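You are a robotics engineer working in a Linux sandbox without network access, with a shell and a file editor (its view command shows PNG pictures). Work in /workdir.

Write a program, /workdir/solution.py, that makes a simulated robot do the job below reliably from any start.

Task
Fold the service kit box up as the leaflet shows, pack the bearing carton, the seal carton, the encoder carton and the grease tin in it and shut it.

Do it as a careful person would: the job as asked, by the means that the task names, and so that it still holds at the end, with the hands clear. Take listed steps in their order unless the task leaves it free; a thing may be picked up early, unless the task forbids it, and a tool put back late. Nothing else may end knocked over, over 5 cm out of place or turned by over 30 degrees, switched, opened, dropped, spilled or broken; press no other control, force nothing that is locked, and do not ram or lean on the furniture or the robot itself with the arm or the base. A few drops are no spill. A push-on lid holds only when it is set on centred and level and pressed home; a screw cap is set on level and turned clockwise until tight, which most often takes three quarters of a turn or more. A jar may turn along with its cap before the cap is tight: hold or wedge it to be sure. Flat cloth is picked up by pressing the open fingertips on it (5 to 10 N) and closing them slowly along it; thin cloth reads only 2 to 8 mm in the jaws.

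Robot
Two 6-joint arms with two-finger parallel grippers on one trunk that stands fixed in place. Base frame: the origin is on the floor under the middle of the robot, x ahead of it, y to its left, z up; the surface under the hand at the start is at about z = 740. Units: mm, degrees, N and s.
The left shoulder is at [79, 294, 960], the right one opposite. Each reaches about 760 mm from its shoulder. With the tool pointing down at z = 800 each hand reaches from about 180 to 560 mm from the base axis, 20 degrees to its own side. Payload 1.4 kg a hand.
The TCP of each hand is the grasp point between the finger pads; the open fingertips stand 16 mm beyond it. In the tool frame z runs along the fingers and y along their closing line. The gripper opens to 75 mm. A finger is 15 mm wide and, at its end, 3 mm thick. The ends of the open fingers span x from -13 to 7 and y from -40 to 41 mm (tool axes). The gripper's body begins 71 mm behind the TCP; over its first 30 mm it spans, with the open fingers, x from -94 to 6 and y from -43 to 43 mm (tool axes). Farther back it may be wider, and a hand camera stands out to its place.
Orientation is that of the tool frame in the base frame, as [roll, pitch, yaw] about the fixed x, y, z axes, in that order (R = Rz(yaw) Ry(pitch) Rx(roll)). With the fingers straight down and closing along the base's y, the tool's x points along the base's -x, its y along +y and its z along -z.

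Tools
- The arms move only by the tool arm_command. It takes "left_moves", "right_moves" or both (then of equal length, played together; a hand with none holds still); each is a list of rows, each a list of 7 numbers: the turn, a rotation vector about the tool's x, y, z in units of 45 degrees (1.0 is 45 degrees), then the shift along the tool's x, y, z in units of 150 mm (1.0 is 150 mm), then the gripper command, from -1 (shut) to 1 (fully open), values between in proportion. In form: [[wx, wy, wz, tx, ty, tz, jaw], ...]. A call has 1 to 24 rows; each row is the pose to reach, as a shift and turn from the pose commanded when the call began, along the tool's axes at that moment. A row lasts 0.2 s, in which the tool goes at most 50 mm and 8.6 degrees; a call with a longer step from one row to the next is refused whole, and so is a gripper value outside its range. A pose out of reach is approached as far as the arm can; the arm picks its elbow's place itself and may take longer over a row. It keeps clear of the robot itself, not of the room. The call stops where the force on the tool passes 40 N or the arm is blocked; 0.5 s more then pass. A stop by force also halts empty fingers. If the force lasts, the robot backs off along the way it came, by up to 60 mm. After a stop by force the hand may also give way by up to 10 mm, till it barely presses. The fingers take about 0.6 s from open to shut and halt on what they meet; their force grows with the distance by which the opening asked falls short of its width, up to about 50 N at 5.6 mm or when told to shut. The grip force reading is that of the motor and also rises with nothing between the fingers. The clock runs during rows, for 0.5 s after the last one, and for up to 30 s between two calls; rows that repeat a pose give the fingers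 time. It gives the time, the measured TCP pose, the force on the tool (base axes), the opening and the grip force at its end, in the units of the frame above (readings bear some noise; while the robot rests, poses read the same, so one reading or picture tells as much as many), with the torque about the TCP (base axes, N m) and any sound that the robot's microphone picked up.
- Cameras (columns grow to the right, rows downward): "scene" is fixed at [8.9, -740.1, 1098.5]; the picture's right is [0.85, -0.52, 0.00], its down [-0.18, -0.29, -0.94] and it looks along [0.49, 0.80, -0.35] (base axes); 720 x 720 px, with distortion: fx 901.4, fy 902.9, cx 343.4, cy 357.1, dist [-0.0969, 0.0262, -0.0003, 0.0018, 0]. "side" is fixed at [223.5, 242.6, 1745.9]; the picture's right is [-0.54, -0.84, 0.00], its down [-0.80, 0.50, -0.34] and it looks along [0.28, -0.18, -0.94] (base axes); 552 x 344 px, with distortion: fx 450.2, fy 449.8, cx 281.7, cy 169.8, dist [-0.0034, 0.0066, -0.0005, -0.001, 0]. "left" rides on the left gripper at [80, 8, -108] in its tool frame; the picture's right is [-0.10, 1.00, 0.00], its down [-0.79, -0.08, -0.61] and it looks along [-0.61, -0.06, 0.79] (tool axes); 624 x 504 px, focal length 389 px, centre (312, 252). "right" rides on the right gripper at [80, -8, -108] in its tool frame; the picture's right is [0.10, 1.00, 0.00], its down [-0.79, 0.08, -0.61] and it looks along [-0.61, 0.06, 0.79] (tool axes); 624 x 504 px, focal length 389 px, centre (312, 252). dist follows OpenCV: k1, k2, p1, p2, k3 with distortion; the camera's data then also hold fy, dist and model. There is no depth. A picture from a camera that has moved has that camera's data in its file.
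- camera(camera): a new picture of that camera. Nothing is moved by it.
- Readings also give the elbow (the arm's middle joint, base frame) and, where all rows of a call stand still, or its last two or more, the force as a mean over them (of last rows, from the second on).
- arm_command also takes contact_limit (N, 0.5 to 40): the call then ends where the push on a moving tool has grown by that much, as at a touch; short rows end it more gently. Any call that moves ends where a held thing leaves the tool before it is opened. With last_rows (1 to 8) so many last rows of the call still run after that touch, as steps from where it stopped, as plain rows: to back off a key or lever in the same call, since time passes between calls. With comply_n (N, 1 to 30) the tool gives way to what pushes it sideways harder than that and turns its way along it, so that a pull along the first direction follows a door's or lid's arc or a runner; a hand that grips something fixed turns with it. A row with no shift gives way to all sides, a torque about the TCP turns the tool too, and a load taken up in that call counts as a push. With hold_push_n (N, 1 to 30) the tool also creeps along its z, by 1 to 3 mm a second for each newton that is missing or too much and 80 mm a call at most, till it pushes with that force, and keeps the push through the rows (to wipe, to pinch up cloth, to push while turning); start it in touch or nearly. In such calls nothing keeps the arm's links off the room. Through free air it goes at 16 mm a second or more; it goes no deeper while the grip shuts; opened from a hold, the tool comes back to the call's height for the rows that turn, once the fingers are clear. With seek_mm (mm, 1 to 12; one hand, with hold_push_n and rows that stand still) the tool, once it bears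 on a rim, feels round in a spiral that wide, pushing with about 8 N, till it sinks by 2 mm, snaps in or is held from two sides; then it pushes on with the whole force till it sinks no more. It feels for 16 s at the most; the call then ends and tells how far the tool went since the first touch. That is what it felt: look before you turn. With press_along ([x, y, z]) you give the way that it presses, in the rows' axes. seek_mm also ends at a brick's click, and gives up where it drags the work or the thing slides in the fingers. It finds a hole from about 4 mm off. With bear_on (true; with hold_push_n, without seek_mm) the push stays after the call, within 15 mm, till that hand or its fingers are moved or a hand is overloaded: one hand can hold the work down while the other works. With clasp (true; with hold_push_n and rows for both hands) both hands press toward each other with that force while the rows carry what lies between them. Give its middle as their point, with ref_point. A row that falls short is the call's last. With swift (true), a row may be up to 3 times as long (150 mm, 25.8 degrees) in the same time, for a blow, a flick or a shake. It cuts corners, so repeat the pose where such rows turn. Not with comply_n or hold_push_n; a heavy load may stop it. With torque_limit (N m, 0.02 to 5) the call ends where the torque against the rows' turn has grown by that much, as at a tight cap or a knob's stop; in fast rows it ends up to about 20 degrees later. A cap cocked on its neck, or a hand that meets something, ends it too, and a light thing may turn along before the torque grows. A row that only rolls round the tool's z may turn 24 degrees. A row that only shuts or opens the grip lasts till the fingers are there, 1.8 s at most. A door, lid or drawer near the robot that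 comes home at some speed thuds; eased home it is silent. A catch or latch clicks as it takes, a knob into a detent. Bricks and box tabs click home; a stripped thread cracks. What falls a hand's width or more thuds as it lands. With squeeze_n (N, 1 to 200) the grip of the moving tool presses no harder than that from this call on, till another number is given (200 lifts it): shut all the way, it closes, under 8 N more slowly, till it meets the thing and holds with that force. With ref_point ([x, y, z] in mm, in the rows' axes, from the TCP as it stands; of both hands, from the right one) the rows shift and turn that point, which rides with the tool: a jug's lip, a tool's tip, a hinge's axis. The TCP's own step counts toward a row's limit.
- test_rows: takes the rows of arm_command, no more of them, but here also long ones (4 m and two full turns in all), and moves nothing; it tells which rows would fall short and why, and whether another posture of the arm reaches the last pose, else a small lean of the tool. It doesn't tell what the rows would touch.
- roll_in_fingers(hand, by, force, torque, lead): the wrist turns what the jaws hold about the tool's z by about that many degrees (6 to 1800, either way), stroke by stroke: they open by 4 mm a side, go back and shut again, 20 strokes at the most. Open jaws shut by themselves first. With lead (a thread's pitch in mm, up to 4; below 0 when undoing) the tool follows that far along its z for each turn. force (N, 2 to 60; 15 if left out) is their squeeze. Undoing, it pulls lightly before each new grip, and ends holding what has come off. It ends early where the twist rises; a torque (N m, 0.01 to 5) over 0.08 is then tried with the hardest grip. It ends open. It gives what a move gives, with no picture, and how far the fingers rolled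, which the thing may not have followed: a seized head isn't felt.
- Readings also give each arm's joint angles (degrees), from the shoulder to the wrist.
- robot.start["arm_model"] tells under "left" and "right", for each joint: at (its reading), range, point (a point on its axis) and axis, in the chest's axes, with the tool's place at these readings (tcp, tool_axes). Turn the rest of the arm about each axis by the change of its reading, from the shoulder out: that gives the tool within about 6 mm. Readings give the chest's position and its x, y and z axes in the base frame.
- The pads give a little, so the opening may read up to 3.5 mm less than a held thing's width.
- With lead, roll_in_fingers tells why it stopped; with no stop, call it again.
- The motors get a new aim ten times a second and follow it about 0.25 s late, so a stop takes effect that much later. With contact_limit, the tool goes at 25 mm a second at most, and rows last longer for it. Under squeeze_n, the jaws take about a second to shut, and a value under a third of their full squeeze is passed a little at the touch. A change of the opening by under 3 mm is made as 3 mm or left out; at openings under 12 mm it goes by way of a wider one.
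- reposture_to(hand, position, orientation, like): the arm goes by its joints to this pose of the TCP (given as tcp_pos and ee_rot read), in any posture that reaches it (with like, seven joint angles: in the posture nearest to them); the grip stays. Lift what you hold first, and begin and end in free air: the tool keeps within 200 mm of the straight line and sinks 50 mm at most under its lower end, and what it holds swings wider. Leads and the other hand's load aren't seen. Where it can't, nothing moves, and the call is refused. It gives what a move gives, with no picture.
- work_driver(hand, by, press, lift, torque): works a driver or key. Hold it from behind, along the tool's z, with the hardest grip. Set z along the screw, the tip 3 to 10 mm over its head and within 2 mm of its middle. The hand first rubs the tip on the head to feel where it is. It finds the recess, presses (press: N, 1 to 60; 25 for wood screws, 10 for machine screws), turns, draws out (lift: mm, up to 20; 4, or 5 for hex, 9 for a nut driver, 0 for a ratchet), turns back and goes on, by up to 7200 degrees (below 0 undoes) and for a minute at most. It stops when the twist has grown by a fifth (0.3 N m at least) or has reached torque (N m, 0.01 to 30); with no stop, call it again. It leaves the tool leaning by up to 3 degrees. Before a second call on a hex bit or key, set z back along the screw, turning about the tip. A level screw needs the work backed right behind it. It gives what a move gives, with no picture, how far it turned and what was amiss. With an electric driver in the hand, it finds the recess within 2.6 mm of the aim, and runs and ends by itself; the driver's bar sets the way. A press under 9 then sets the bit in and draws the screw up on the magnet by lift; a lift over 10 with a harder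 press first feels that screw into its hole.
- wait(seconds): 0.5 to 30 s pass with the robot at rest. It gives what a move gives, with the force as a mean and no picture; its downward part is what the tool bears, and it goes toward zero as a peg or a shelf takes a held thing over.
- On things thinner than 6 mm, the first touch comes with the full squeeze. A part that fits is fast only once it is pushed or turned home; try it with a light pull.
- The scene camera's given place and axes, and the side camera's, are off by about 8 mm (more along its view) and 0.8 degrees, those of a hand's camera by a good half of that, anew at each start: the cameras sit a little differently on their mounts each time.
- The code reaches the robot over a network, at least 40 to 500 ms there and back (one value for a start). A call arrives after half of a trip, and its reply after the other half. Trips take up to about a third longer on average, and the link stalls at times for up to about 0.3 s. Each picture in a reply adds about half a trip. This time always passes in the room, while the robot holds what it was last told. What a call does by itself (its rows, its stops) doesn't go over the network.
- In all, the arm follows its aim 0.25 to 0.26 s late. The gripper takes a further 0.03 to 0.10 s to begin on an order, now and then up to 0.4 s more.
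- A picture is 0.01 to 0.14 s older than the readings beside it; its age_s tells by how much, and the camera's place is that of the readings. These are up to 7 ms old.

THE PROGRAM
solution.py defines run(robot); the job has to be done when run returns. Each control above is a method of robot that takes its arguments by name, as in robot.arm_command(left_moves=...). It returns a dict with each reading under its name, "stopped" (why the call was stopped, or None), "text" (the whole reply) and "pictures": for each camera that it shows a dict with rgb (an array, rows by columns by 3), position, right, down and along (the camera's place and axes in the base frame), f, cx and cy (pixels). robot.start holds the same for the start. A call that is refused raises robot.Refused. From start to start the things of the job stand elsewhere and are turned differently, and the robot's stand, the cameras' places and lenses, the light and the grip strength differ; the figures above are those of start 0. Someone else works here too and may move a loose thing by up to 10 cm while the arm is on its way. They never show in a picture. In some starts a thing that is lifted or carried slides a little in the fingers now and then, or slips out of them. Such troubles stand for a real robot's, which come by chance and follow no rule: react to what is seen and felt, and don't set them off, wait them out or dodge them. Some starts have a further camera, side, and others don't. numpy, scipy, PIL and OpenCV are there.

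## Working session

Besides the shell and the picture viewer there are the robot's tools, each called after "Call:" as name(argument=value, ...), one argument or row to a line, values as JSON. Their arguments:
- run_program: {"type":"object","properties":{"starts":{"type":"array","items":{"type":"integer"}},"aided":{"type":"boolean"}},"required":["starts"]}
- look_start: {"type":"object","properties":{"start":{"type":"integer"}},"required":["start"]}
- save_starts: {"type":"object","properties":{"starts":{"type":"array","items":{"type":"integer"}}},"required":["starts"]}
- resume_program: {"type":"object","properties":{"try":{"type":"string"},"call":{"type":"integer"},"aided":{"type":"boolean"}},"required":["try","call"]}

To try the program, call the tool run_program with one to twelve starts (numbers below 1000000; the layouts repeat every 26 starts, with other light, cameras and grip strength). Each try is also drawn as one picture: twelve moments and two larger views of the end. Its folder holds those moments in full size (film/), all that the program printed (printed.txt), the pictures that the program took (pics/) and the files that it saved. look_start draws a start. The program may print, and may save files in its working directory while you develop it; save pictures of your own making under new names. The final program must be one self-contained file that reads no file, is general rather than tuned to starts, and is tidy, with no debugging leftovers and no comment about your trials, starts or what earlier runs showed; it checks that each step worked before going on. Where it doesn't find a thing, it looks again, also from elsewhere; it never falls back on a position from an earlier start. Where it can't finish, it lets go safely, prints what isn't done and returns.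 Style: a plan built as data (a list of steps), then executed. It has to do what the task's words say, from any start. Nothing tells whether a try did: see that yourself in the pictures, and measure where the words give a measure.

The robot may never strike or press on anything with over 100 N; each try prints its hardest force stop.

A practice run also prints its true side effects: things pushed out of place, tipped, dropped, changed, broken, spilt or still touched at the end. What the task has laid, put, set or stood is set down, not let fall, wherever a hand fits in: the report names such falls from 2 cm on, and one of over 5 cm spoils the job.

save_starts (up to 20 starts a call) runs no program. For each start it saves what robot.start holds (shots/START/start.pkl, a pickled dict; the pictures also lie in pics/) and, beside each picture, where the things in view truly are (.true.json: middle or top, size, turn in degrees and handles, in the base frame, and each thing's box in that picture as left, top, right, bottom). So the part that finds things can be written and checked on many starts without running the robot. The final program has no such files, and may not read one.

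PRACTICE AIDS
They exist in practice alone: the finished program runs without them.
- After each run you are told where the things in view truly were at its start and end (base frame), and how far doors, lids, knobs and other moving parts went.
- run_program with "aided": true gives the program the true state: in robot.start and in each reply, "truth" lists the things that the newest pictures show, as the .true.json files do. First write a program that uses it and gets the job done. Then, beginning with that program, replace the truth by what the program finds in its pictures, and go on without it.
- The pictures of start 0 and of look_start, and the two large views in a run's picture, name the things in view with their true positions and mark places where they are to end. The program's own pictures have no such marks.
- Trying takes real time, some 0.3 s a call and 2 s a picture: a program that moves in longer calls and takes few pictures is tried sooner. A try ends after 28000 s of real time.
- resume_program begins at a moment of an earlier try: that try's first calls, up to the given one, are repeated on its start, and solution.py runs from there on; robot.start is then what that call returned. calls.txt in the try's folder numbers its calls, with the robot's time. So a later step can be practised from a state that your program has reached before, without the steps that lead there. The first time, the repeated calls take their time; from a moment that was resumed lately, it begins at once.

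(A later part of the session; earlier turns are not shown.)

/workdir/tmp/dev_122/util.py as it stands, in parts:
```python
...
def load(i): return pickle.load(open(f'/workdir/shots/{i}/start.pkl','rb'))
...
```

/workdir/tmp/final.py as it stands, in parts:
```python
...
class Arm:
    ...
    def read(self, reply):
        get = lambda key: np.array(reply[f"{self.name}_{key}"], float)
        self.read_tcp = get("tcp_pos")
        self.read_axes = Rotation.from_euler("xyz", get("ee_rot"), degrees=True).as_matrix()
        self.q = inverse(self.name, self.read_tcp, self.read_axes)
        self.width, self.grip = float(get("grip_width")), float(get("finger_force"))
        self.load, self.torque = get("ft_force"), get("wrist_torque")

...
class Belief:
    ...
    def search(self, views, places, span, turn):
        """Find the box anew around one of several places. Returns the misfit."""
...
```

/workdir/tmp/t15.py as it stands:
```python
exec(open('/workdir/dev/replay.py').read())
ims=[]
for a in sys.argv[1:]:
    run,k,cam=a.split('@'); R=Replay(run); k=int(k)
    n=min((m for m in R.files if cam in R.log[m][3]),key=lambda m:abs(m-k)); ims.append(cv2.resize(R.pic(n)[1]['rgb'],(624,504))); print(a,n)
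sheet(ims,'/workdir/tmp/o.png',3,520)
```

View /workdir/tmp/o.png

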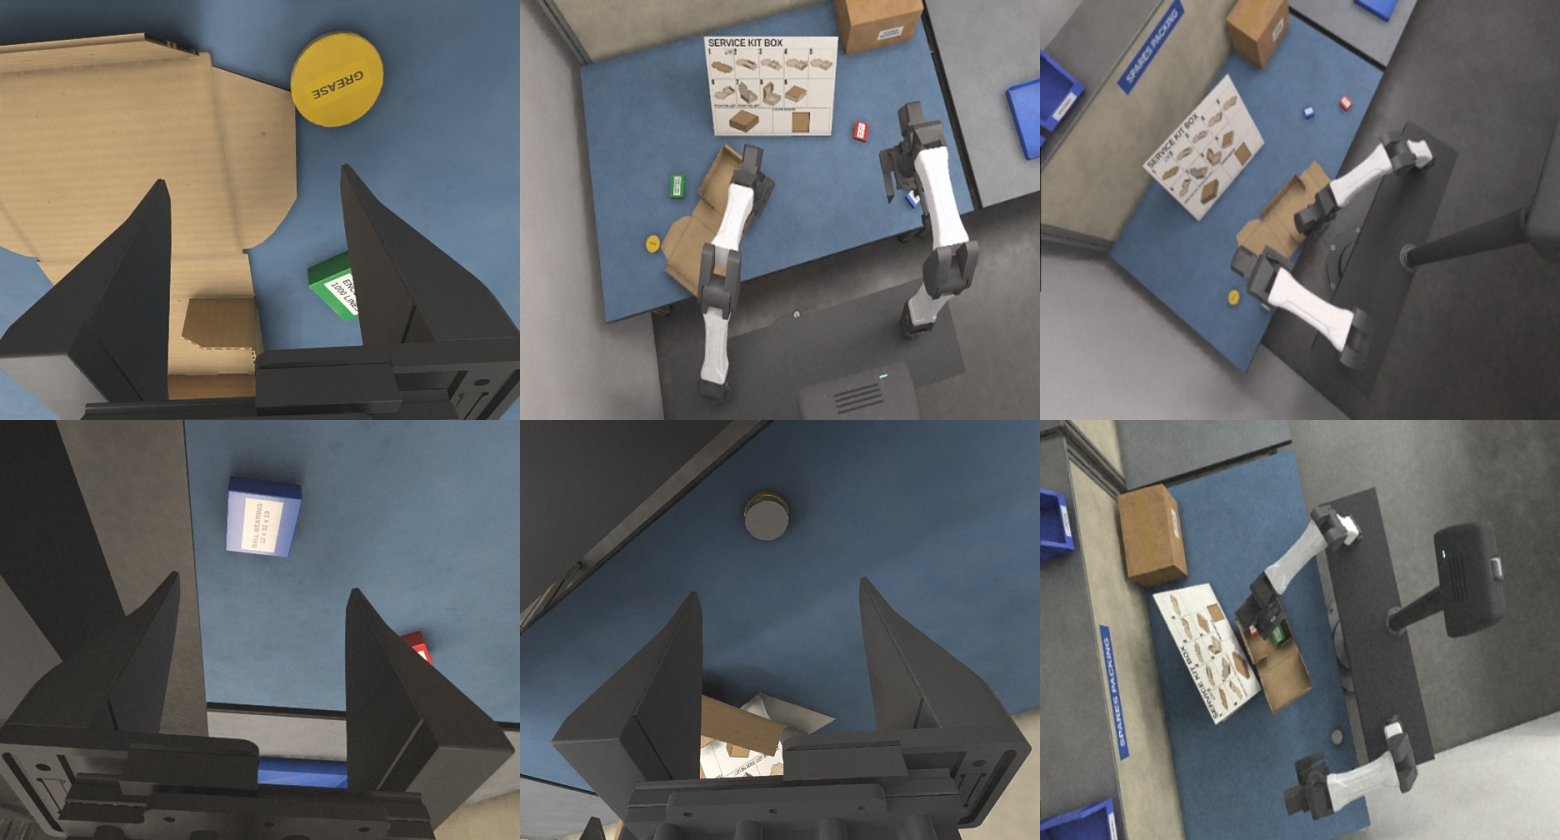

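```bash
cd /workdir; awk '/== shut/{f=1} f' runs/123_start63/trace.txt | sed 's/array//g; s/\.\]/]/g; s/\.,/,/g; s/  */ /g; s/lfe=90 //; s/rfe=90 //; s/s-=.*in=[0-9]*//' | cut -c1-215 | head -64
```

```text
1015 == shut lid [('left', (0, -1, 10), 0.5), ('right', [], 0.3)]
1018 look r [[2, 1, -1]] [(46, 3)] box 431,-5,14 d(0,-2,0.4) (-5) ba=32 w-=88 w+=90 fl=70 t=1858/2951/0.4
1025 look l [[-1, -1, 0]] [(0, 21), (269, 0), (486, 0)] box 432,-4,14 d(1,-3,0.4) (-5) ba=33 w-=88 w+=90 fl=70 t=1870/2962/1.0
1028 slope 50 [-0. 1. -2] [ 1. 2. -1] llw=88 ls=90 fw=90 lbe=89 wt=76 iw=103 lf=70 bw=49 rlw=90 rbe=93 rs=89 @431,-1,14
1029 slope 70 [ 2. 1. -1] [-1. 1. -2] llw=88 ls=90 fw=90 lbe=89 wt=76 l=3 iw=103 lf=70 bw=66 rlw=90 rbe=93 rs=89 @431,-1,14
1030 slope 88 [ 2. 2. -2] [-1. 2. 0] llw=88 ls=90 fw=90 lbe=89 wt=76 l=5 iw=103 lf=70 bw=83 rlw=90 rbe=93 rs=89 @431,-1,14
1031 slope 104 [ 1. 0. -2] [-4. 4. 0] llw=88 ls=90 fw=90 lbe=90 wt=76 l=13 iw=103 lf=70 bw=90 rlw=90 rbe=93 rs=89 @431,-1,14
1032 slope 120 [ 1. -3. 2] [-1. 3. 2] llw=88 ls=90 fw=90 lbe=91 wt=76 l=27 iw=103 lf=70 bw=91 rlw=90 rbe=93 rs=89 @431,-3,14
1033 slope 135 [ 2. -7. 7] [ 0. 5. -0] llw=88 ls=90 fw=90 lbe=92 wt=76 l=43 iw=103 lf=70 bw=91 rlw=90 rbe=93 rs=89 @431,-5,14
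1035 slope 144 [ 2. -4. 5] [-5. 5. 2] llw=88 ls=90 fw=90 lbe=92 wt=76 l=35 iw=103 lf=70 bw=90 rlw=90 rbe=93 rs=89 @435,-29,14
1036 slope 150 [ 2. -2. 2] [1. 2. 3] llw=88 ls=90 fw=90 lbe=92 wt=76 l=41 iw=103 lf=70 bw=90 rlw=90 rbe=93 rs=89 @435,-29,14
1039 look r ba,li [[6, 28, 0]] [(54, 0), (255, 0), (504, 0)] box 434,-31,13 d(-1,-2,-0.7) (-5) ba=90 li=41(+3) w-=88 w+=90 fl=70 t=1886/2986/5.9
1039 CHECKPOINT 1039
1043 tuck 152 76 [([-1, 1, -4]), ([-3, -3, -2])] [([ 6, -2, 0]), ([-4, 7, 5])] llw=88 ls=90 fw=90 lbe=92 wt=76 l=44 iw=103 lf=94 bw=91 rlw=90 rbe=93 rs=89 @439,-47,13
1044 tuck 153 88 [([-2, 1, -9]), ([-3, -2, -2])] [([ 9, -5, 2]), ([-2, 6, 5])] llw=88 ls=90 fw=90 lbe=92 wt=76 l=44 iw=103 lf=116 bw=90 rlw=90 rbe=93 rs=89 @440,-48,13
1045 tuck 154 100 [([ 6, -12, -5]), ([-3, 1, -4])] [([ 6, -3, 0]), ([-1, 7, 4])] llw=88 ls=90 fw=90 lbe=92 wt=76 l=37 iw=103 lf=155 bw=90 rlw=90 rbe=93 rs=89 @441,-54,14
1046 tuck 154 108 [([ 8, -13, -5]), ([-2, 8, -8])] [([-7, -4, 0]), ([2, 2, 4])] llw=88 ls=90 fw=90 lbe=91 wt=76 l=31 iw=103 lf=163 bw=90 rlw=90 rbe=93 rs=89 @442,-65,14
1047 tuck 154 108 [([ 7, -10, -2]), ([-2, 8, -8])] [([-7, -3, -0]), ([1, 3, 5])] llw=88 ls=90 fw=90 lbe=91 wt=76 l=33 iw=103 lf=161 bw=90 rlw=90 rbe=93 rs=89 @442,-65,14
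1048 tuck 158 108 [([ 2, -7, -4]), ([-2, 8, -7])] [([-5, -1, 1]), ([-0, 3, 5])] llw=88 ls=90 fw=90 lbe=90 wt=76 l=40 iw=103 lf=151 bw=90 rlw=90 rbe=93 rs=89 @442,-65,14
1049 tuck 162 107 [([-2, -7, -5]), ([-2, 8, -7])] [([-5, -1, 2]), ([-1, 1, 4])] llw=88 ls=90 fw=90 lbe=90 wt=76 l=45 iw=103 lf=143 bw=90 rlw=90 rbe=93 rs=89 @442,-65,14
1050 tuck 166 104 [([-2, -3, -2]), ([-1, 4, -3])] [([-5, -2, 3]), ([-3, 2, 6])] llw=88 ls=90 fw=90 lbe=90 wt=76 l=53 iw=103 lf=138 bw=90 rlw=90 rbe=93 rs=89 @442,-65,14
1051 tuck 168 103 [([-2, -3, -1]), ([-2, 2, -4])] [([ 2, -1, 1]), ([-3, 2, 5])] llw=88 ls=90 fw=90 lbe=90 wt=76 l=53 iw=103 lf=138 bw=90 rlw=90 rbe=93 rs=89 @442,-65,14
1052 tuck 171 96 [([-4, 6, 5]), ([-1, 3, -4])] [([2, 1, 0]), ([-2, 0, 8])] llw=88 ls=90 fw=90 lbe=90 wt=76 l=56 iw=103 lf=126 bw=90 rlw=90 rbe=93 rs=89 @442,-65,14
1058 look r ba,li [[2, 37, 0]] [(35, 7), (230, 0), (494, 1)] box 440,-68,14 d(-2,-1,0.2) (-5) ba=83 li=56 w-=88 w+=90 fl=72 t=1914/3021/8.9
1060 look r fl [[-1, 2, 0]] [(40, 0), (246, 0)] box 442,-69,14 d(-0,-2,0.4) (-5) ba=83 li=56 w-=88 w+=90 fl=72 t=1914/3027/1.8
1063 tuck 152 76 [([-2, 1, -1]), ([ 1, -3, 5])] [([ 4, -2, -1]), ([-2, 3, 2])] llw=88 ls=90 fw=90 lbe=89 wt=76 l=50 iw=104 lf=112 bw=82 rlw=90 rbe=89 rs=89 @451,-102,14
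1064 tuck 153 88 [([ 1, -7, -7]), ([ 1, -2, 4])] [([ 3, -2, 1]), ([-3, 4, 0])] llw=88 ls=90 fw=90 lbe=89 wt=76 l=49 iw=104 lf=134 bw=82 rlw=90 rbe=89 rs=89 @451,-102,14
1065 tuck 154 100 [([ 4, -14, -9]), ([1, 2, 2])] [([ 1, -1, 1]), ([0, 3, 1])] llw=88 ls=90 fw=90 lbe=89 wt=76 l=47 iw=104 lf=149 bw=81 rlw=90 rbe=89 rs=89 @452,-107,15
1066 tuck 154 108 [([ 4, -13, -9]), ([1, 2, 1])] [([-5, -3, 2]), ([-1, 3, -1])] llw=88 ls=90 fw=90 lbe=89 wt=76 l=49 iw=104 lf=154 bw=80 rlw=90 rbe=89 rs=89 @452,-107,15
1067 tuck 154 108 [([ 4, -9, -2]), ([ 1, 1, -0])] [([-3, 0, 1]), ([-2, 3, 1])] llw=88 ls=90 fw=90 lbe=89 wt=76 l=52 iw=104 lf=149 bw=79 rlw=90 rbe=89 rs=89 @452,-107,15
1068 tuck 158 108 [([ 2, -6, -2]), ([ 1, 2, -3])] [([-3, -0, 1]), ([-0, 2, 1])] llw=88 ls=90 fw=90 lbe=89 wt=76 l=56 iw=104 lf=139 bw=78 rlw=90 rbe=89 rs=89 @452,-107,15
1069 tuck 162 107 [([ 2, -6, -4]), ([ 1, 4, -5])] [([-6, 0, 1]), ([-1, 3, 3])] llw=88 ls=90 fw=90 lbe=89 wt=76 l=57 iw=104 lf=137 bw=81 rlw=90 rbe=92 rs=89 @452,-107,15
1070 tuck 166 104 [([ 2, -6, -2]), ([-1, 5, -7])] [([-2, -2, 0]), ([-6, 6, 7])] llw=88 ls=90 fw=90 lbe=89 wt=76 l=59 iw=104 lf=135 bw=83 rlw=90 rbe=93 rs=89 @452,-107,15
1071 tuck 168 103 [([ 2, -5, -1]), ([-1, 6, -8])] [([-1, -1, 0]), ([-5, 4, 4])] llw=88 ls=90 fw=90 lbe=89 wt=76 l=58 iw=104 lf=136 bw=84 rlw=90 rbe=93 rs=89 @452,-107,15
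1072 tuck 171 96 [([-2, 8, 8]), ([-2, 4, -8])] [([-4, 0, 0]), ([-1, 1, 6])] llw=88 ls=90 fw=90 lbe=89 wt=76 l=64 iw=104 lf=122 bw=84 rlw=90 rbe=90 rs=89 @452,-107,15
1077 look r ba,li [[0, 39, 0]] [(35, 9), (233, 0), (426, 2)] box 451,-107,15 d(-1,-0,-0.3) (-5) ba=81 li=58 w-=88 w+=90 fl=89 t=1944/3057/9.5
1079 look r fl [[-1, 3, 0]] [(42, 1), (231, 0)] box 452,-110,15 d(0,-3,-0.0) (-5) ba=81 li=58 w-=88 w+=90 fl=89(-34) t=1944/3066/2.5
1083 tuck 152 76 [([27, 0, -9]), ([ 3, -4, 7])] [([ 7, -2, 0]), ([-3, 5, 1])] llw=88 ls=90 fw=90 lbe=90 wt=76 l=58 iw=104 lf=89 bw=90 rlw=90 rbe=90 rs=89 @456,-122,15
1084 tuck 153 88 [([ 21, 2, -11]), ([ 1, -2, 4])] [([-3, -4, 1]), ([-3, 5, 2])] llw=88 ls=90 fw=90 lbe=89 wt=76 l=66 iw=104 lf=89 bw=84 rlw=90 rbe=89 rs=89 @458,-120,15
1085 tuck 154 100 [([11, -4, -9]), ([-5, -1, 1])] [([ 6, -8, 2]), ([-1, 5, 2])] llw=88 ls=90 fw=90 lbe=89 wt=76 l=69 iw=104 lf=89 bw=85 rlw=90 rbe=89 rs=89 @465,-104,16
1086 tuck 154 108 [([ 8, -2, -7]), ([-5, -1, 0])] [([-9, -6, 3]), ([1, 3, 1])] llw=88 ls=90 fw=90 lbe=89 wt=76 l=70 iw=104 lf=89 bw=85 rlw=90 rbe=89 rs=89 @466,-100,16
1087 tuck 154 108 [([ 6, -2, -6]), ([-4, -2, -0])] [([ 0, -6, 3]), ([2, 3, 1])] llw=88 ls=90 fw=90 lbe=89 wt=76 l=71 iw=104 lf=89 bw=85 rlw=90 rbe=89 rs=89 @466,-99,16
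1088 tuck 158 108 [([ 4, -4, -6]), ([-3, -4, -1])] [([-9, -6, 5]), ([2, 3, 2])] llw=88 ls=90 fw=90 lbe=89 wt=76 l=77 iw=104 lf=89 bw=86 rlw=90 rbe=89 rs=89 @467,-97,17
1089 tuck 162 107 [([ 4, -7, -23]), ([-0, -4, -0])] [([-2, -7, 10]), ([0, 6, 3])] llw=88 ls=90 fw=90 lbe=89 wt=76 l=77 iw=104 lf=89 bw=86 rlw=90 rbe=89 rs=89 @467,-97,17
1090 tuck 166 104 [([ 5, -9, -33]), ([ 0, -5, -3])] [([-4, -7, 15]), ([-5, 11, 8])] llw=88 ls=90 fw=90 lbe=89 wt=76 l=77 iw=104 lf=89 bw=86 rlw=90 rbe=89 rs=89 @467,-97,17
1091 tuck 168 103 [([ 5, -9, -33]), ([ 1, -6, -4])] [([ 3, -8, 15]), ([-5, 13, 11])] llw=88 ls=90 fw=90 lbe=89 wt=76 l=77 iw=104 lf=89 bw=86 rlw=90 rbe=89 rs=89 @467,-97,17
1092 tuck 171 96 [([ 4, -8, -28]), ([ 0, -5, -6])] [([-6, -4, 14]), ([-4, 14, 15])] llw=88 ls=90 fw=90 lbe=90 wt=76 l=75 iw=103 lf=91 bw=88 rlw=90 rbe=89 rs=89 @467,-97,17
1098 look r ba,li [[-16, 22, 0]] [(104, 7), (246, 0), (394, 0)] box 475,-126,14 d(-1,-2,0.2) (-5) ba=84 li=67 w-=88 w+=90 fl=88 t=1980/3106/11.1
1100 look r fl [[0, 0, 0]] [(106, 5), (245, 0)] box 475,-126,14 d(-1,-2,0.2) (-5) ba=84 li=67 w-=88 w+=90 fl=88(-18) t=1980/3113/2.2
1104 tuck 152 76 [([ 36, -7, -15]), ([6, 2, 7])] [([ 7, -2, -2]), ([-8, 5, 2])] llw=88 ls=90 fw=90 lbe=90 wt=76 l=67 iw=103 lf=88 bw=90 rlw=90 rbe=90 rs=89 @478,-125,14
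1105 tuck 153 88 [([ 22, -6, -14]), ([2, 3, 2])] [([ 5, -3, 0]), ([-3, 3, 1])] llw=88 ls=90 fw=90 lbe=89 wt=76 l=71 iw=103 lf=90 bw=85 rlw=90 rbe=89 rs=89 @481,-123,15
1106 tuck 154 100 [([ 9, -11, -6]), ([3, 4, 1])] [([-5, -1, -0]), ([-3, 2, 1])] llw=88 ls=90 fw=90 lbe=89 wt=76 l=70 iw=103 lf=120 bw=85 rlw=90 rbe=89 rs=89 @481,-122,14
1107 tuck 154 108 [([ 8, -13, -5]), ([ 3, 4, -0])] [([-4, -1, 0]), ([-3, 2, 0])] llw=88 ls=90 fw=90 lbe=89 wt=76 l=68 iw=103 lf=132 bw=86 rlw=90 rbe=89 rs=89 @481,-122,14
1108 tuck 154 108 [([ 6, -12, -2]), ([ 2, 2, -2])] [([-5, 1, 0]), ([-3, 2, 1])] llw=88 ls=90 fw=90 lbe=89 wt=76 l=68 iw=103 lf=129 bw=86 rlw=90 rbe=89 rs=89 @481,-122,14
1109 tuck 158 108 [([ 3, -8, -2]), ([ 2, 2, -6])] [([-5, -0, 1]), ([-3, 3, 2])] llw=88 ls=90 fw=90 lbe=90 wt=76 l=64 iw=103 lf=122 bw=88 rlw=90 rbe=90 rs=89 @481,-123,15
1110 tuck 162 107 [([ 1, -4, -2]), ([ 0, 2, -6])] [([-7, 1, 1]), ([-3, 3, 3])] llw=88 ls=90 fw=90 lbe=90 wt=76 l=66 iw=103 lf=122 bw=90 rlw=90 rbe=90 rs=89 @482,-124,15
1111 tuck 166 104 [([-0, -4, -2]), ([-1, 0, -3])] [([-2, -0, 0]), ([-3, 3, 2])] llw=88 ls=90 fw=90 lbe=90 wt=76 l=71 iw=103 lf=122 bw=90 rlw=90 rbe=90 rs=89 @482,-124,14
1112 tuck 168 103 [([-2, 1, 1]), ([-0, -1, 5])] [([-10, 0, 0]), ([-2, 2, 5])] llw=88 ls=90 fw=90 lbe=89 wt=76 l=84 iw=103 lf=115 bw=87 rlw=90 rbe=89 rs=89 @482,-124,14
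1113 tuck 171 96 [([-2, 2, 1]), ([-0, -2, 3])] [([3, 1, 1]), ([-2, 2, 5])] llw=88 ls=90 fw=90 lbe=89 wt=76 l=85 iw=103 lf=109 bw=87 rlw=90 rbe=89 rs=89 @482,-124,14
1118 look r ba,li [[-8, -1, -1]] [(111, 3), (258, 0)] box 482,-124,15 d(-0,-0,0.5) (-5) ba=86 li=81 w-=88 w+=90 fl=93(-5) t=2015/3138/4.7
1120 look r fl [[0, 0, 0]] [(114, 6), (260, 0)] box 482,-124,14 d(-0,-0,0.4) (-5) ba=86 li=81 w-=88 w+=90 fl=93(-38) t=2015/3144/2.3
1124 look rl ba,li [[0, 0, 0], [-1, 0, -1]] [(111, 2), (140, 0), (280, 0)] box 482,-124,14 d(-0,-0,0.4) (-5) ba=86 li=80 w-=88 w+=90 fl=93(-8) t=2025/3155/5.9
1127 look rl fl [[0, 0, 0], [0, 0, 0]] [(112, 8), (143, 0), (279, 0)] box 482,-124,14 d(-0,0,0.4) (-5) ba=86 li=80 w-=88 w+=90 fl=93(-38) t=2025/3161/2.3
1127 TROUBLE shut lid Trouble('it did not stay shut')
```

```bash
cd /workdir; for s in 61 62 65 64; do echo "== $s"; awk '/== pack/{f=1} /== shut/{f=0} f' runs/123_start$s/trace.txt | grep -v "look\|CHECK" | cut -c1-130; grep "^[0-9]* rake" runs/123_start$s/trace.txt | cut -c1-130 | head -3; done
```

```text
== 61
860 == pack bearing carton [('right', [270, 15, np.float64(44.0)], 0.0), ('right', [270, 15], 1.2)]
868   gripped 43.8 44.0 [ 352. -280.  751.] [-0.2 -0.9  0.1]
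875   set 43.8 [-4. -3.  7.] [-5.1 -3.4  5.6]
878   at [-44. -31.   8.]
884 == pack seal carton [('left', [90, 40, np.float64(50.0)], 0.0), ('left', [90, 30], 1.7)]
892   gripped 49.0 50.0 [ 440. -210.  757.] [ 0.1 -0.1  1.1]
899   set 49.0 [-7.  4.  8.] [ 2.3 -0.1  4.9]
902   at [ 37. -10.   8.]
908 awkward pack encoder carton 20.0 to [430.  80.] 15.0
908 slide left side- (0, 1, 15) 0.1
921 == pack encoder carton [('left', [195, 15, np.float64(46.0)], 0.0), ('left', [90, 15], 1.5)]
929   gripped 0.0 46.0 [553. 420. 750.] [0.7 0.3 0.3]
929 TROUBLE pack encoder carton Trouble('the fingers did not close on it')
945 == pack encoder carton [('left', [195, 15, np.float64(46.0)], 0.0), ('left', [90, 15], 1.4)]
952   gripped 51.0 46.0 [550. 368. 750.] [-0.3  0.8  0.7]
959   set 50.2 [-5.  4.  4.] [ 1.  -0.2  3.4]
962   at [-41.  39.  10.]
968 == pack grease tin [('left', [210, 15, np.float64(46.0)], 0.0), ('left', [90, 15], 2.0)]
976   gripped 45.0 46.0 [488. 567. 749.] [0.9 0.7 1.8]
984   set 45.0 [-9.  3.  4.] [-2.3  0.7  4.6]
987   at [36. 41.  9.]
== 62
874 == pack bearing carton [('right', [270, 40, np.float64(44.0)], 0.0), ('right', [90, 30], 1.8)]
883   gripped 0.0 44.0 [ 680. -137.  755.] [ 2.8  0.6 -0.7]
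883 TROUBLE pack bearing carton Trouble('the fingers did not close on it')
899 rake right 3.669077241969323 [ 0.77346077  0.26975638 -0.57357644] [737.27085896 -63.79133623 751.5       ]
903 raked [653.54513725 -91.04835933 761.7392804 ] [ 7.3  2.8 -3.1]
909 awkward pack bearing carton 20.0 to [405.   0.] 165.0
909 slide left side+ (0, 1, 15) 0.1
921 == pack bearing carton [('right', [285, 30, np.float64(44.0)], 0.0), ('right', [90, 30], 1.7)]
930   gripped 46.5 44.0 [ 621. -104.  754.] [ 0.6  0.1 -0.1]
938   set 46.2 [-3. -5.  5.] [-0.8 -0.4  6. ]
941   at [-38. -24.   8.]
947 == pack seal carton [('right', [180, 15, np.float64(46.0)], 0.0), ('right', [90, 15], 1.2)]
955   gripped 44.8 50.0 [ 246. -293.  751.] [ 0.1  0.2 -0.8]
963   set 44.8 [-4. -2.  7.] [ 0.7 -0.2  6.5]
966   at [ 41. -26.   8.]
972 == pack encoder carton [('left', [180, 30, np.float64(46.0)], 0.0), ('left', [270, 30], 2.0)]
980   gripped 45.5 46.0 [573. 442. 752.] [1.8 0.5 0.2]
989   set 45.5 [-3.  5.  5.] [ 2.2 -1.4  5.1]
992   at [-34.  31.  10.]
998 == pack grease tin [('left', [195, 15, np.float64(46.0)], 0.0), ('left', [270, 15], 1.8)]
1006   gripped 45.1 46.0 [448. 411. 750.] [ 0.4 -0.1  0.3]
1016   set 45.1 [-4.  4.  5.] [ 1.5 -0.9  7. ]
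1019   at [45. 35.  9.]
899 rake right 3.669077241969323 [ 0.77346077  0.26975638 -0.57357644] [737.27085896 -63.79133623 751.5       ]
903 raked [653.54513725 -91.04835933 761.7392804 ] [ 7.3  2.8 -3.1]
== 65
883 == pack bearing carton [('right', [270, 30, np.float64(44.0)], 0.0), ('right', [270, 30], 2.2)]
892   gripped 0.0 44.0 [ 585. -229.  752.] [-2.2 -0.7  0.3]
892 TROUBLE pack bearing carton Trouble('the fingers did not close on it')
908 == pack bearing carton [('right', [270, 30, np.float64(44.0)], 0.0), ('right', [270, 30], 2.2)]
915   gripped 43.7 44.0 [ 574. -317.  751.] [1.  0.9 1. ]
923   set 43.7 [-3. -4.  6.] [-9.9 -5.9  5.1]
932   at [-43. -33.   8.]
938 awkward pack seal carton 20.0 to [480.  40.] 0.0
938 slide left side- (0, 1, 15) 0.1
953 == pack seal carton [('right', [180, 48, np.float64(46.0)], 0.0), ('right', [270, 40], 2.9)]
962   gripped 44.9 50.0 [ 729. -267.  751.] [-0.9 -0.7  0.5]
970   set 45.1 [-5. -5.  8.] [-0.8 -0.3  5.4]
979   at [ 36. -34.   8.]
985 == pack encoder carton [('left', [180, 15, np.float64(46.0)], 0.0), ('left', [90, 15], 1.5)]
994   gripped 45.6 46.0 [463. 503. 750.] [ 0.3 -0.4  0.4]
1003   set 45.6 [-5.  4.  5.] [ 3.4 -1.3  5. ]
1012   at [-44.  40.  10.]
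1018 == pack grease tin [('left', [225, 15, np.float64(46.0)], 0.0), ('left', [90, 15], 3.6)]
1025   gripped 44.9 46.0 [369. 417. 751.] [-0.2  0.8  0.4]
1033   set 44.9 [-3.  2.  7.] [ 6.5 -2.8  6.1]
1042   at [40. 38.  9.]
== 64
962 == pack bearing carton [('right', [285, 48, np.float64(44.0)], 0.0), ('right', [90, 30], 2.7)]
971   gripped 45.2 44.0 [ 632. -107.  754.] [ 2.6 -0.3  0. ]
972    ! stopped in row 3 (right hand): the held thing left the tool; the commanded pose is now the measured one
972    ! let up right [-2.  1.  3.] [12.  3. -0.]
972 TROUBLE pack bearing carton Trouble('stopped in row 3 (right hand): the held thing left the tool; the commanded pose is now th
988 awkward pack bearing carton 20.0 to [455. -40.] 15.0
988 slide left side- (0, 1, 15) 0.1
1002 == pack bearing carton [('right', [195, 40, np.float64(44.0)], 0.0), ('right', [270, 30], 1.8)]
1010   gripped 46.7 44.0 [ 618. -112.  751.] [-9.9 -3.7  2.5]
1018   set 45.1 [-4. -4.  7.] [-1.2 -0.5  2.8]
1021   at [-44. -29.   8.]
1027 == pack seal carton [('right', [270, 30, np.float64(50.0)], 0.0), ('right', [270, 30], 2.7)]
1035   gripped 48.6 50.0 [ 331. -306.  753.] [ 1.  -0.8  0.8]
1043   set 48.6 [-3. -1. 10.] [-4.  -2.4  5.6]
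1046   at [ 36. -30.   8.]
1052 == pack encoder carton [('left', [180, 15, np.float64(46.0)], 0.0), ('left', [90, 15], 1.6)]
1061   gripped 45.6 46.0 [509. 359. 751.] [0.9 0.  0.5]
1068   set 45.6 [-4.  2.  6.] [ 3.6 -2.3  3.4]
1071   at [-40.  35.  10.]
1077 == pack grease tin [('left', [270, 30, np.float64(46.0)], 0.0), ('left', [180, 30], 1.5)]
1086   gripped 44.8 46.0 [288. 543. 754.] [ 0.  -0.1  0.2]
1094   set 44.6 [-1.  0. 14.] [-5.2  4.4  7.1]
1097   at [46. 38.  9.]
```

```bash
cd /workdir; cat > tmp/t16.py <<'EOF'
import sys,re,glob,numpy as np
for d in sorted(glob.glob('/workdir/runs/12[123]_start*')):
    L=open(d+'/trace.txt').read().split('\n'); k=[i for i,l in enumerate(L) if '== shut' in l]
    if not k: continue
    rows=[l for l in L[k[0]:] if re.match(r'\d+ +(slope|tuck)',l)][:18]
    if len(rows)<18: continue
    P=np.array([[float(x) for x in l.split('@')[1].split(',')] for l in rows]); yaw=np.radians(P[0,2]); v=np.array([-np.sin(yaw),np.cos(yaw)])
    g=lambda l,n:int((re.search(r' %s=(-?\d+)'%n,l) or [0,0])[1]); sl=lambda l:g(l,'l')+g(l,'bw')
    i=[j for j,l in enumerate(rows) if 'slope 135' in l][0]
    vecs=[np.array(m.split(),float) for m in re.findall(r'\[([-\d. ]+)\]',rows[i])]
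    print(d[-11:],re.sub(r"[\[\]' ]",'',L[k[0]].split('lid')[1])[:24].ljust(24),'dv',((P[[i,i+1,i+2,i+3,i+6,-1],:2]-P[0,:2])@v).round().astype(int),'slope',[sl(rows[j]) for j in (i,i+1,i+2,i+3,i+6,-1)],'shift v,z %.0f %.0f'%(vecs[0][:2]@v,vecs[0][2]),'load %.0f %.0f'%(vecs[1][:2]@v,vecs[1][2]),'ears',g(rows[0],'lbe'),g(rows[0],'rbe'),'wings',g(rows[0],'llw'),g(rows[0],'rlw'),'fl',g(rows[0],'lf'))
EOF
python3 tmp/t16.py
```

```text
121_start16 (left,(0,-1,10),0.5),(ri dv [0 0 0 0 0 0] slope [134, 142, 150, 152, 155, 172] shift v,z 3 -6 load 4 2 ears 89 91 wings 90 93 fl 70
121_start18 (left,(0,-1,25),0.7),(ri dv [0 0 0 0 2 0] slope [134, 145, 153, 154, 159, 170] shift v,z 3 -7 load 3 3 ears 89 90 wings 94 95 fl 62
121_start20 (left,(0,-1,25),0.7),(ri dv [0 0 0 0 3 1] slope [134, 143, 150, 152, 157, 169] shift v,z 4 -6 load 2 1 ears 89 90 wings 90 90 fl 68
121_start23 (left,(0,-1,10),0.5),(ri dv [0 0 0 0 5 7] slope [135, 144, 152, 154, 162, 165] shift v,z 6 -10 load 3 5 ears 88 88 wings 91 92 fl 62
121_start24 (right,(0,1,10),0.5),(le dv [-1 -1 -1  0  5  4] slope [134, 143, 150, 153, 157, 168] shift v,z 4 -8 load 3 4 ears 89 89 wings 94 88 fl 61
/121_start6 (right,(0,1,10),0.5),(le dv [ 0 -1 -1 -1 -1 -1] slope [134, 144, 151, 152, 155, 180] shift v,z -2 -1 load 4 4 ears 92 89 wings 93 88 fl 62
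/121_start7 (right,(0,1,10),0.4),(le dv [0 0 0 0 2 1] slope [133, 143, 151, 153, 157, 172] shift v,z 3 -7 load 3 1 ears 91 89 wings 93 89 fl 68
122_start26 (left,(0,-1,10),0.4),(ri dv [0 0 0 0 4 3] slope [133, 143, 150, 152, 157, 176] shift v,z 3 -5 load 2 3 ears 88 87 wings 85 90 fl 64
122_start27 (left,(0,-1,10),0.4),(ri dv [0 0 0 0 0 1] slope [133, 143, 151, 152, 155, 179] shift v,z 3 -6 load 4 4 ears 88 92 wings 90 91 fl 61
122_start28 (left,(30,-1,10),0.9),(r dv [0 0 0 0 0 2] slope [134, 143, 150, 151, 152, 177] shift v,z 4 -5 load 1 3 ears 90 94 wings 96 91 fl 65
122_start30 (right,(0,1,10),0.5),(le dv [0 0 0 0 0 2] slope [134, 143, 151, 152, 154, 177] shift v,z 3 -7 load 5 3 ears 89 88 wings 93 88 fl 64
122_start36 (right,(0,1,10),0.5),(le dv [  0  -9 -16 -14 -14 -34] slope [131, 132, 134, 95, 132, 140] shift v,z 3 -7 load 3 3 ears 92 89 wings 93 63 fl 67
122_start39 (left,(0,-1,25),0.7),(ri dv [ 0  0  0  0  1 -1] slope [135, 144, 152, 155, 156, 168] shift v,z 4 -7 load 2 1 ears 89 94 wings 86 92 fl 70
122_start40 (left,(0,-1,10),0.5),(ri dv [0 0 0 0 4 3] slope [134, 144, 152, 154, 159, 179] shift v,z 6 -9 load 2 4 ears 89 85 wings 92 94 fl 61
122_start45 (left,(0,-1,10),0.5),(ri dv [0 0 0 0 1 0] slope [135, 144, 151, 152, 154, 171] shift v,z 4 -7 load 4 3 ears 84 90 wings 85 93 fl 69
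122_start47 (left,(0,-1,10),0.5),(ri dv [0 0 0 0 1 0] slope [136, 144, 151, 153, 153, 171] shift v,z 5 -8 load 2 3 ears 83 88 wings 86 89 fl 70
122_start49 (left,(0,-1,10),0.5),(ri dv [0 0 0 0 1 2] slope [135, 143, 151, 152, 156, 175] shift v,z 5 -6 load 2 5 ears 89 89 wings 95 95 fl 61
123_start57 (left,(0,-1,10),0.6),(ri dv [0 0 0 0 2 1] slope [135, 145, 151, 152, 155, 174] shift v,z 5 -8 load 1 4 ears 89 90 wings 92 93 fl 71
123_start61 (left,(0,-1,10),1.0),(ri dv [0 0 0 0 2 1] slope [133, 142, 151, 153, 156, 167] shift v,z 4 -7 load 1 2 ears 88 89 wings 87 91 fl 68
123_start62 (right,(-30,1,10),1.0),( dv [0 0 0 0 0 0] slope [135, 145, 152, 152, 153, 179] shift v,z 2 -5 load 3 4 ears 90 89 wings 92 91 fl 61
123_start63 (left,(0,-1,10),0.5),(ri dv [ -4 -28 -28 -47 -65 -65] slope [134, 125, 131, 135, 121, 146] shift v,z -7 7 load 5 -0 ears 89 93 wings 88 90 fl 70
123_start64 (left,(0,-1,10),0.5),(ri dv [ 0  0  0  0  0 -1] slope [136, 146, 153, 153, 154, 171] shift v,z 5 -7 load 3 4 ears 88 86 wings 91 92 fl 61
123_start65 (left,(0,-1,25),0.7),(ri dv [-1 -1 -1 -1  0  0] slope [135, 146, 155, 156, 157, 176] shift v,z 1 -6 load 1 3 ears 88 89 wings 88 92 fl 69
123_start74 (left,(0,-1,10),0.4),(ri dv [0 0 0 0 1 3] slope [134, 143, 152, 152, 155, 176] shift v,z 5 -10 load 4 3 ears 88 88 wings 88 93 fl 71
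```

```bash
cd /workdir; cat > tmp/t17.py <<'EOF'
import sys,re,glob,pickle,numpy as np
for d in sorted(glob.glob('/workdir/runs/12[123]_start*')):
    L=open(d+'/trace.txt').read().split('\n'); k=[l for l in L if 'slope 120' in l]
    if not k: continue
    n=int(k[0].split()[0]); T={}
    for e in pickle.load(open(d+'/log.pkl','rb')):
        if e[0]<=n: T.update({t['name'][16:]:t.get('now') for t in e[2].get('truth') or []})
    gap=lambda s:91.5-1.5+53*np.cos(np.radians(T[s+' side']))-(88.5+15.5*np.cos(np.radians(T[s+' lid wing'])))
    print(d[-11:],[(T[s+' lid wing'],T[s+' side'],round(gap(s),1)) for s in ('left','right')])
EOF
python3 tmp/t17.py | sed 's/np.float64//g'; python3 tmp/t15.py 123_start63@1039@scene 123_start63@1039@side 123_start63@1039@right 123_start63@1058@scene 123_start63@1058@side 123_start63@1058@right
```

```text
121_start16 [(90.5, 88.9, (2.7)), (93.3, 89.3, (3.0))]
121_start18 [(93.8, 89.2, (3.3)), (94.7, 88.7, (4.0))]
121_start20 [(90.2, 89.3, (2.2)), (89.8, 88.7, (2.6))]
121_start23 [(91.3, 89.5, (2.3)), (92.5, 88.9, (3.2))]
121_start24 [(93.9, 88.6, (3.8)), (87.9, 89.9, (1.0))]
/121_start6 [(92.8, 88.9, (3.3)), (87.9, 89.7, (1.2))]
/121_start7 [(92.6, 88.6, (3.5)), (88.7, 90.0, (1.1))]
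122_start26 [(85.3, 89.3, (0.9)), (90.5, 88.7, (2.8))]
122_start27 [(89.7, 89.1, (2.3)), (91.1, 89.0, (2.7))]
122_start28 [(95.6, 89.2, (3.8)), (90.7, 88.9, (2.7))]
122_start30 [(92.7, 88.9, (3.2)), (87.7, 88.7, (2.1))]
122_start36 [(92.9, 89.5, (2.7)), (62.6, 89.3, (-5.0))]
122_start39 [(86.4, 89.3, (1.2)), (92.2, 88.9, (3.1))]
122_start40 [(91.7, 89.5, (2.4)), (94.3, 89.0, (3.6))]
122_start45 [(84.8, 89.0, (1.0)), (92.6, 88.9, (3.2))]
122_start47 [(86.4, 88.9, (1.5)), (89.3, 88.8, (2.4))]
122_start49 [(95.2, 89.3, (3.6)), (95.4, 88.7, (4.2))]
123_start57 [(92.1, 89.3, (2.7)), (93.1, 89.3, (3.0))]
123_start61 [(87.2, 88.4, (2.2)), (90.9, 89.3, (2.4))]
123_start62 [(92.0, 89.4, (2.6)), (90.6, 88.7, (2.9))]
123_start63 [(87.8, 89.7, (1.2)), (89.9, 88.8, (2.6))]
123_start64 [(91.1, 89.3, (2.4)), (91.9, 88.7, (3.2))]
123_start65 [(87.6, 88.4, (2.3)), (91.8, 88.7, (3.2))]
123_start74 [(88.1, 90.5, (0.5)), (93.3, 88.9, (3.4))]
123_start63@1039@scene 1038
123_start63@1039@side 1039
123_start63@1039@right 1037
123_start63@1058@scene 1057
123_start63@1058@side 1058
123_start63@1058@right 1059
```

View /workdir/tmp/o.png

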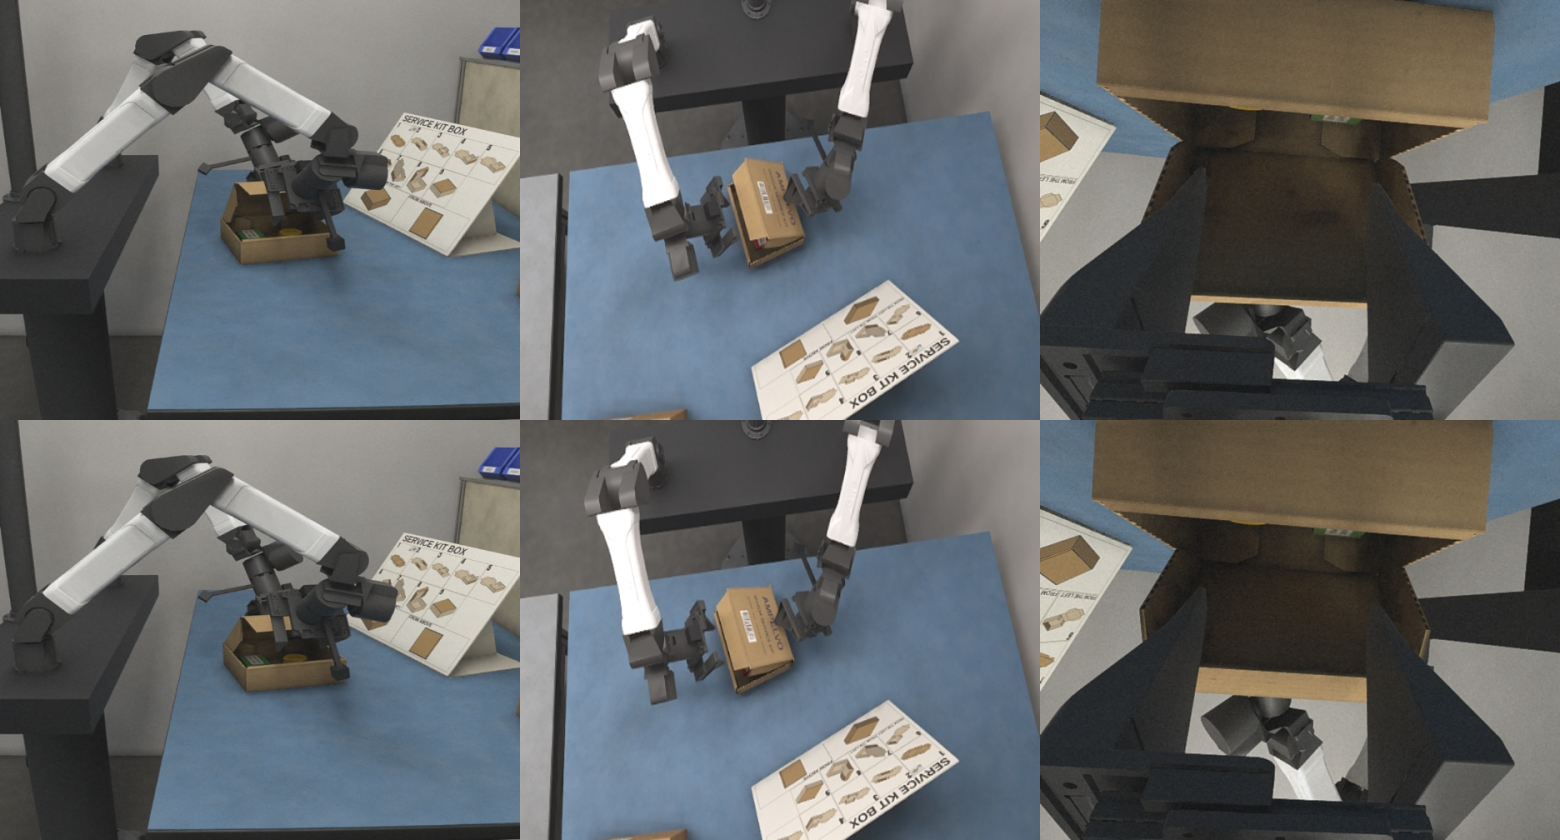

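```bash
cd /workdir; wc -l dev/p*.py dev/x3.py dev/dbg.py; cat tmp/full.txt; cat dev/mk.sh; cat dev/ed.py
```

```text
     7 dev/p0_head.py
   137 dev/p1_math.py
    44 dev/p1b_shape.py
   193 dev/p2_robot.py
   134 dev/p3_box.py
   206 dev/p4_see.py
   216 dev/p5_belief.py
    56 dev/p5b_find.py
   160 dev/p6_plan.py
   420 dev/p7_job.py
   124 dev/p7a_slide.py
   231 dev/p7b_fold.py
   237 dev/p7c_hem.py
   206 dev/p7d_lid.py
   137 dev/p7e_pack.py
    86 dev/p7f_main.py
    59 dev/x3.py
    33 dev/dbg.py
  2686 total
job.survey()
job.spy.say('LEFT',[str(s) for s in carry_out(job,make_plan(job))])
job.let_go()
cd /workdir; (cat dev/p1_math.py dev/p1b_shape.py dev/p2_robot.py dev/p3_box.py dev/p4_see.py dev/p5_belief.py dev/p5b_find.py dev/p6_plan.py dev/p7*.py dev/dbg.py dev/x3.py; echo; echo "def work(job):"; sed 's/^/    /'; cat <<G
def run(robot):
    spy=Spy(robot); job=Aided(spy)
    try: work(job)
    except Trouble as e: spy.say('TROUBLE',e)
    finally: spy.dump()
G
) > solution.py
import glob
def path(p): p=p.rstrip("_"); return (glob.glob(f'/workdir/dev/{p}_*.py')+glob.glob(f'/workdir/dev/{p}.py'))[0]
def sub(p,a,b,new):
    p=path(p); s=open(p).read(); i=s.index(a); j=s.index(b,i) if b else len(s); open(p,'w').write(s[:i]+new+s[j:])
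def rep(p,a,b):
    p=path(p); s=open(p).read(); assert a in s,a; open(p,'w').write(s.replace(a,b))
```

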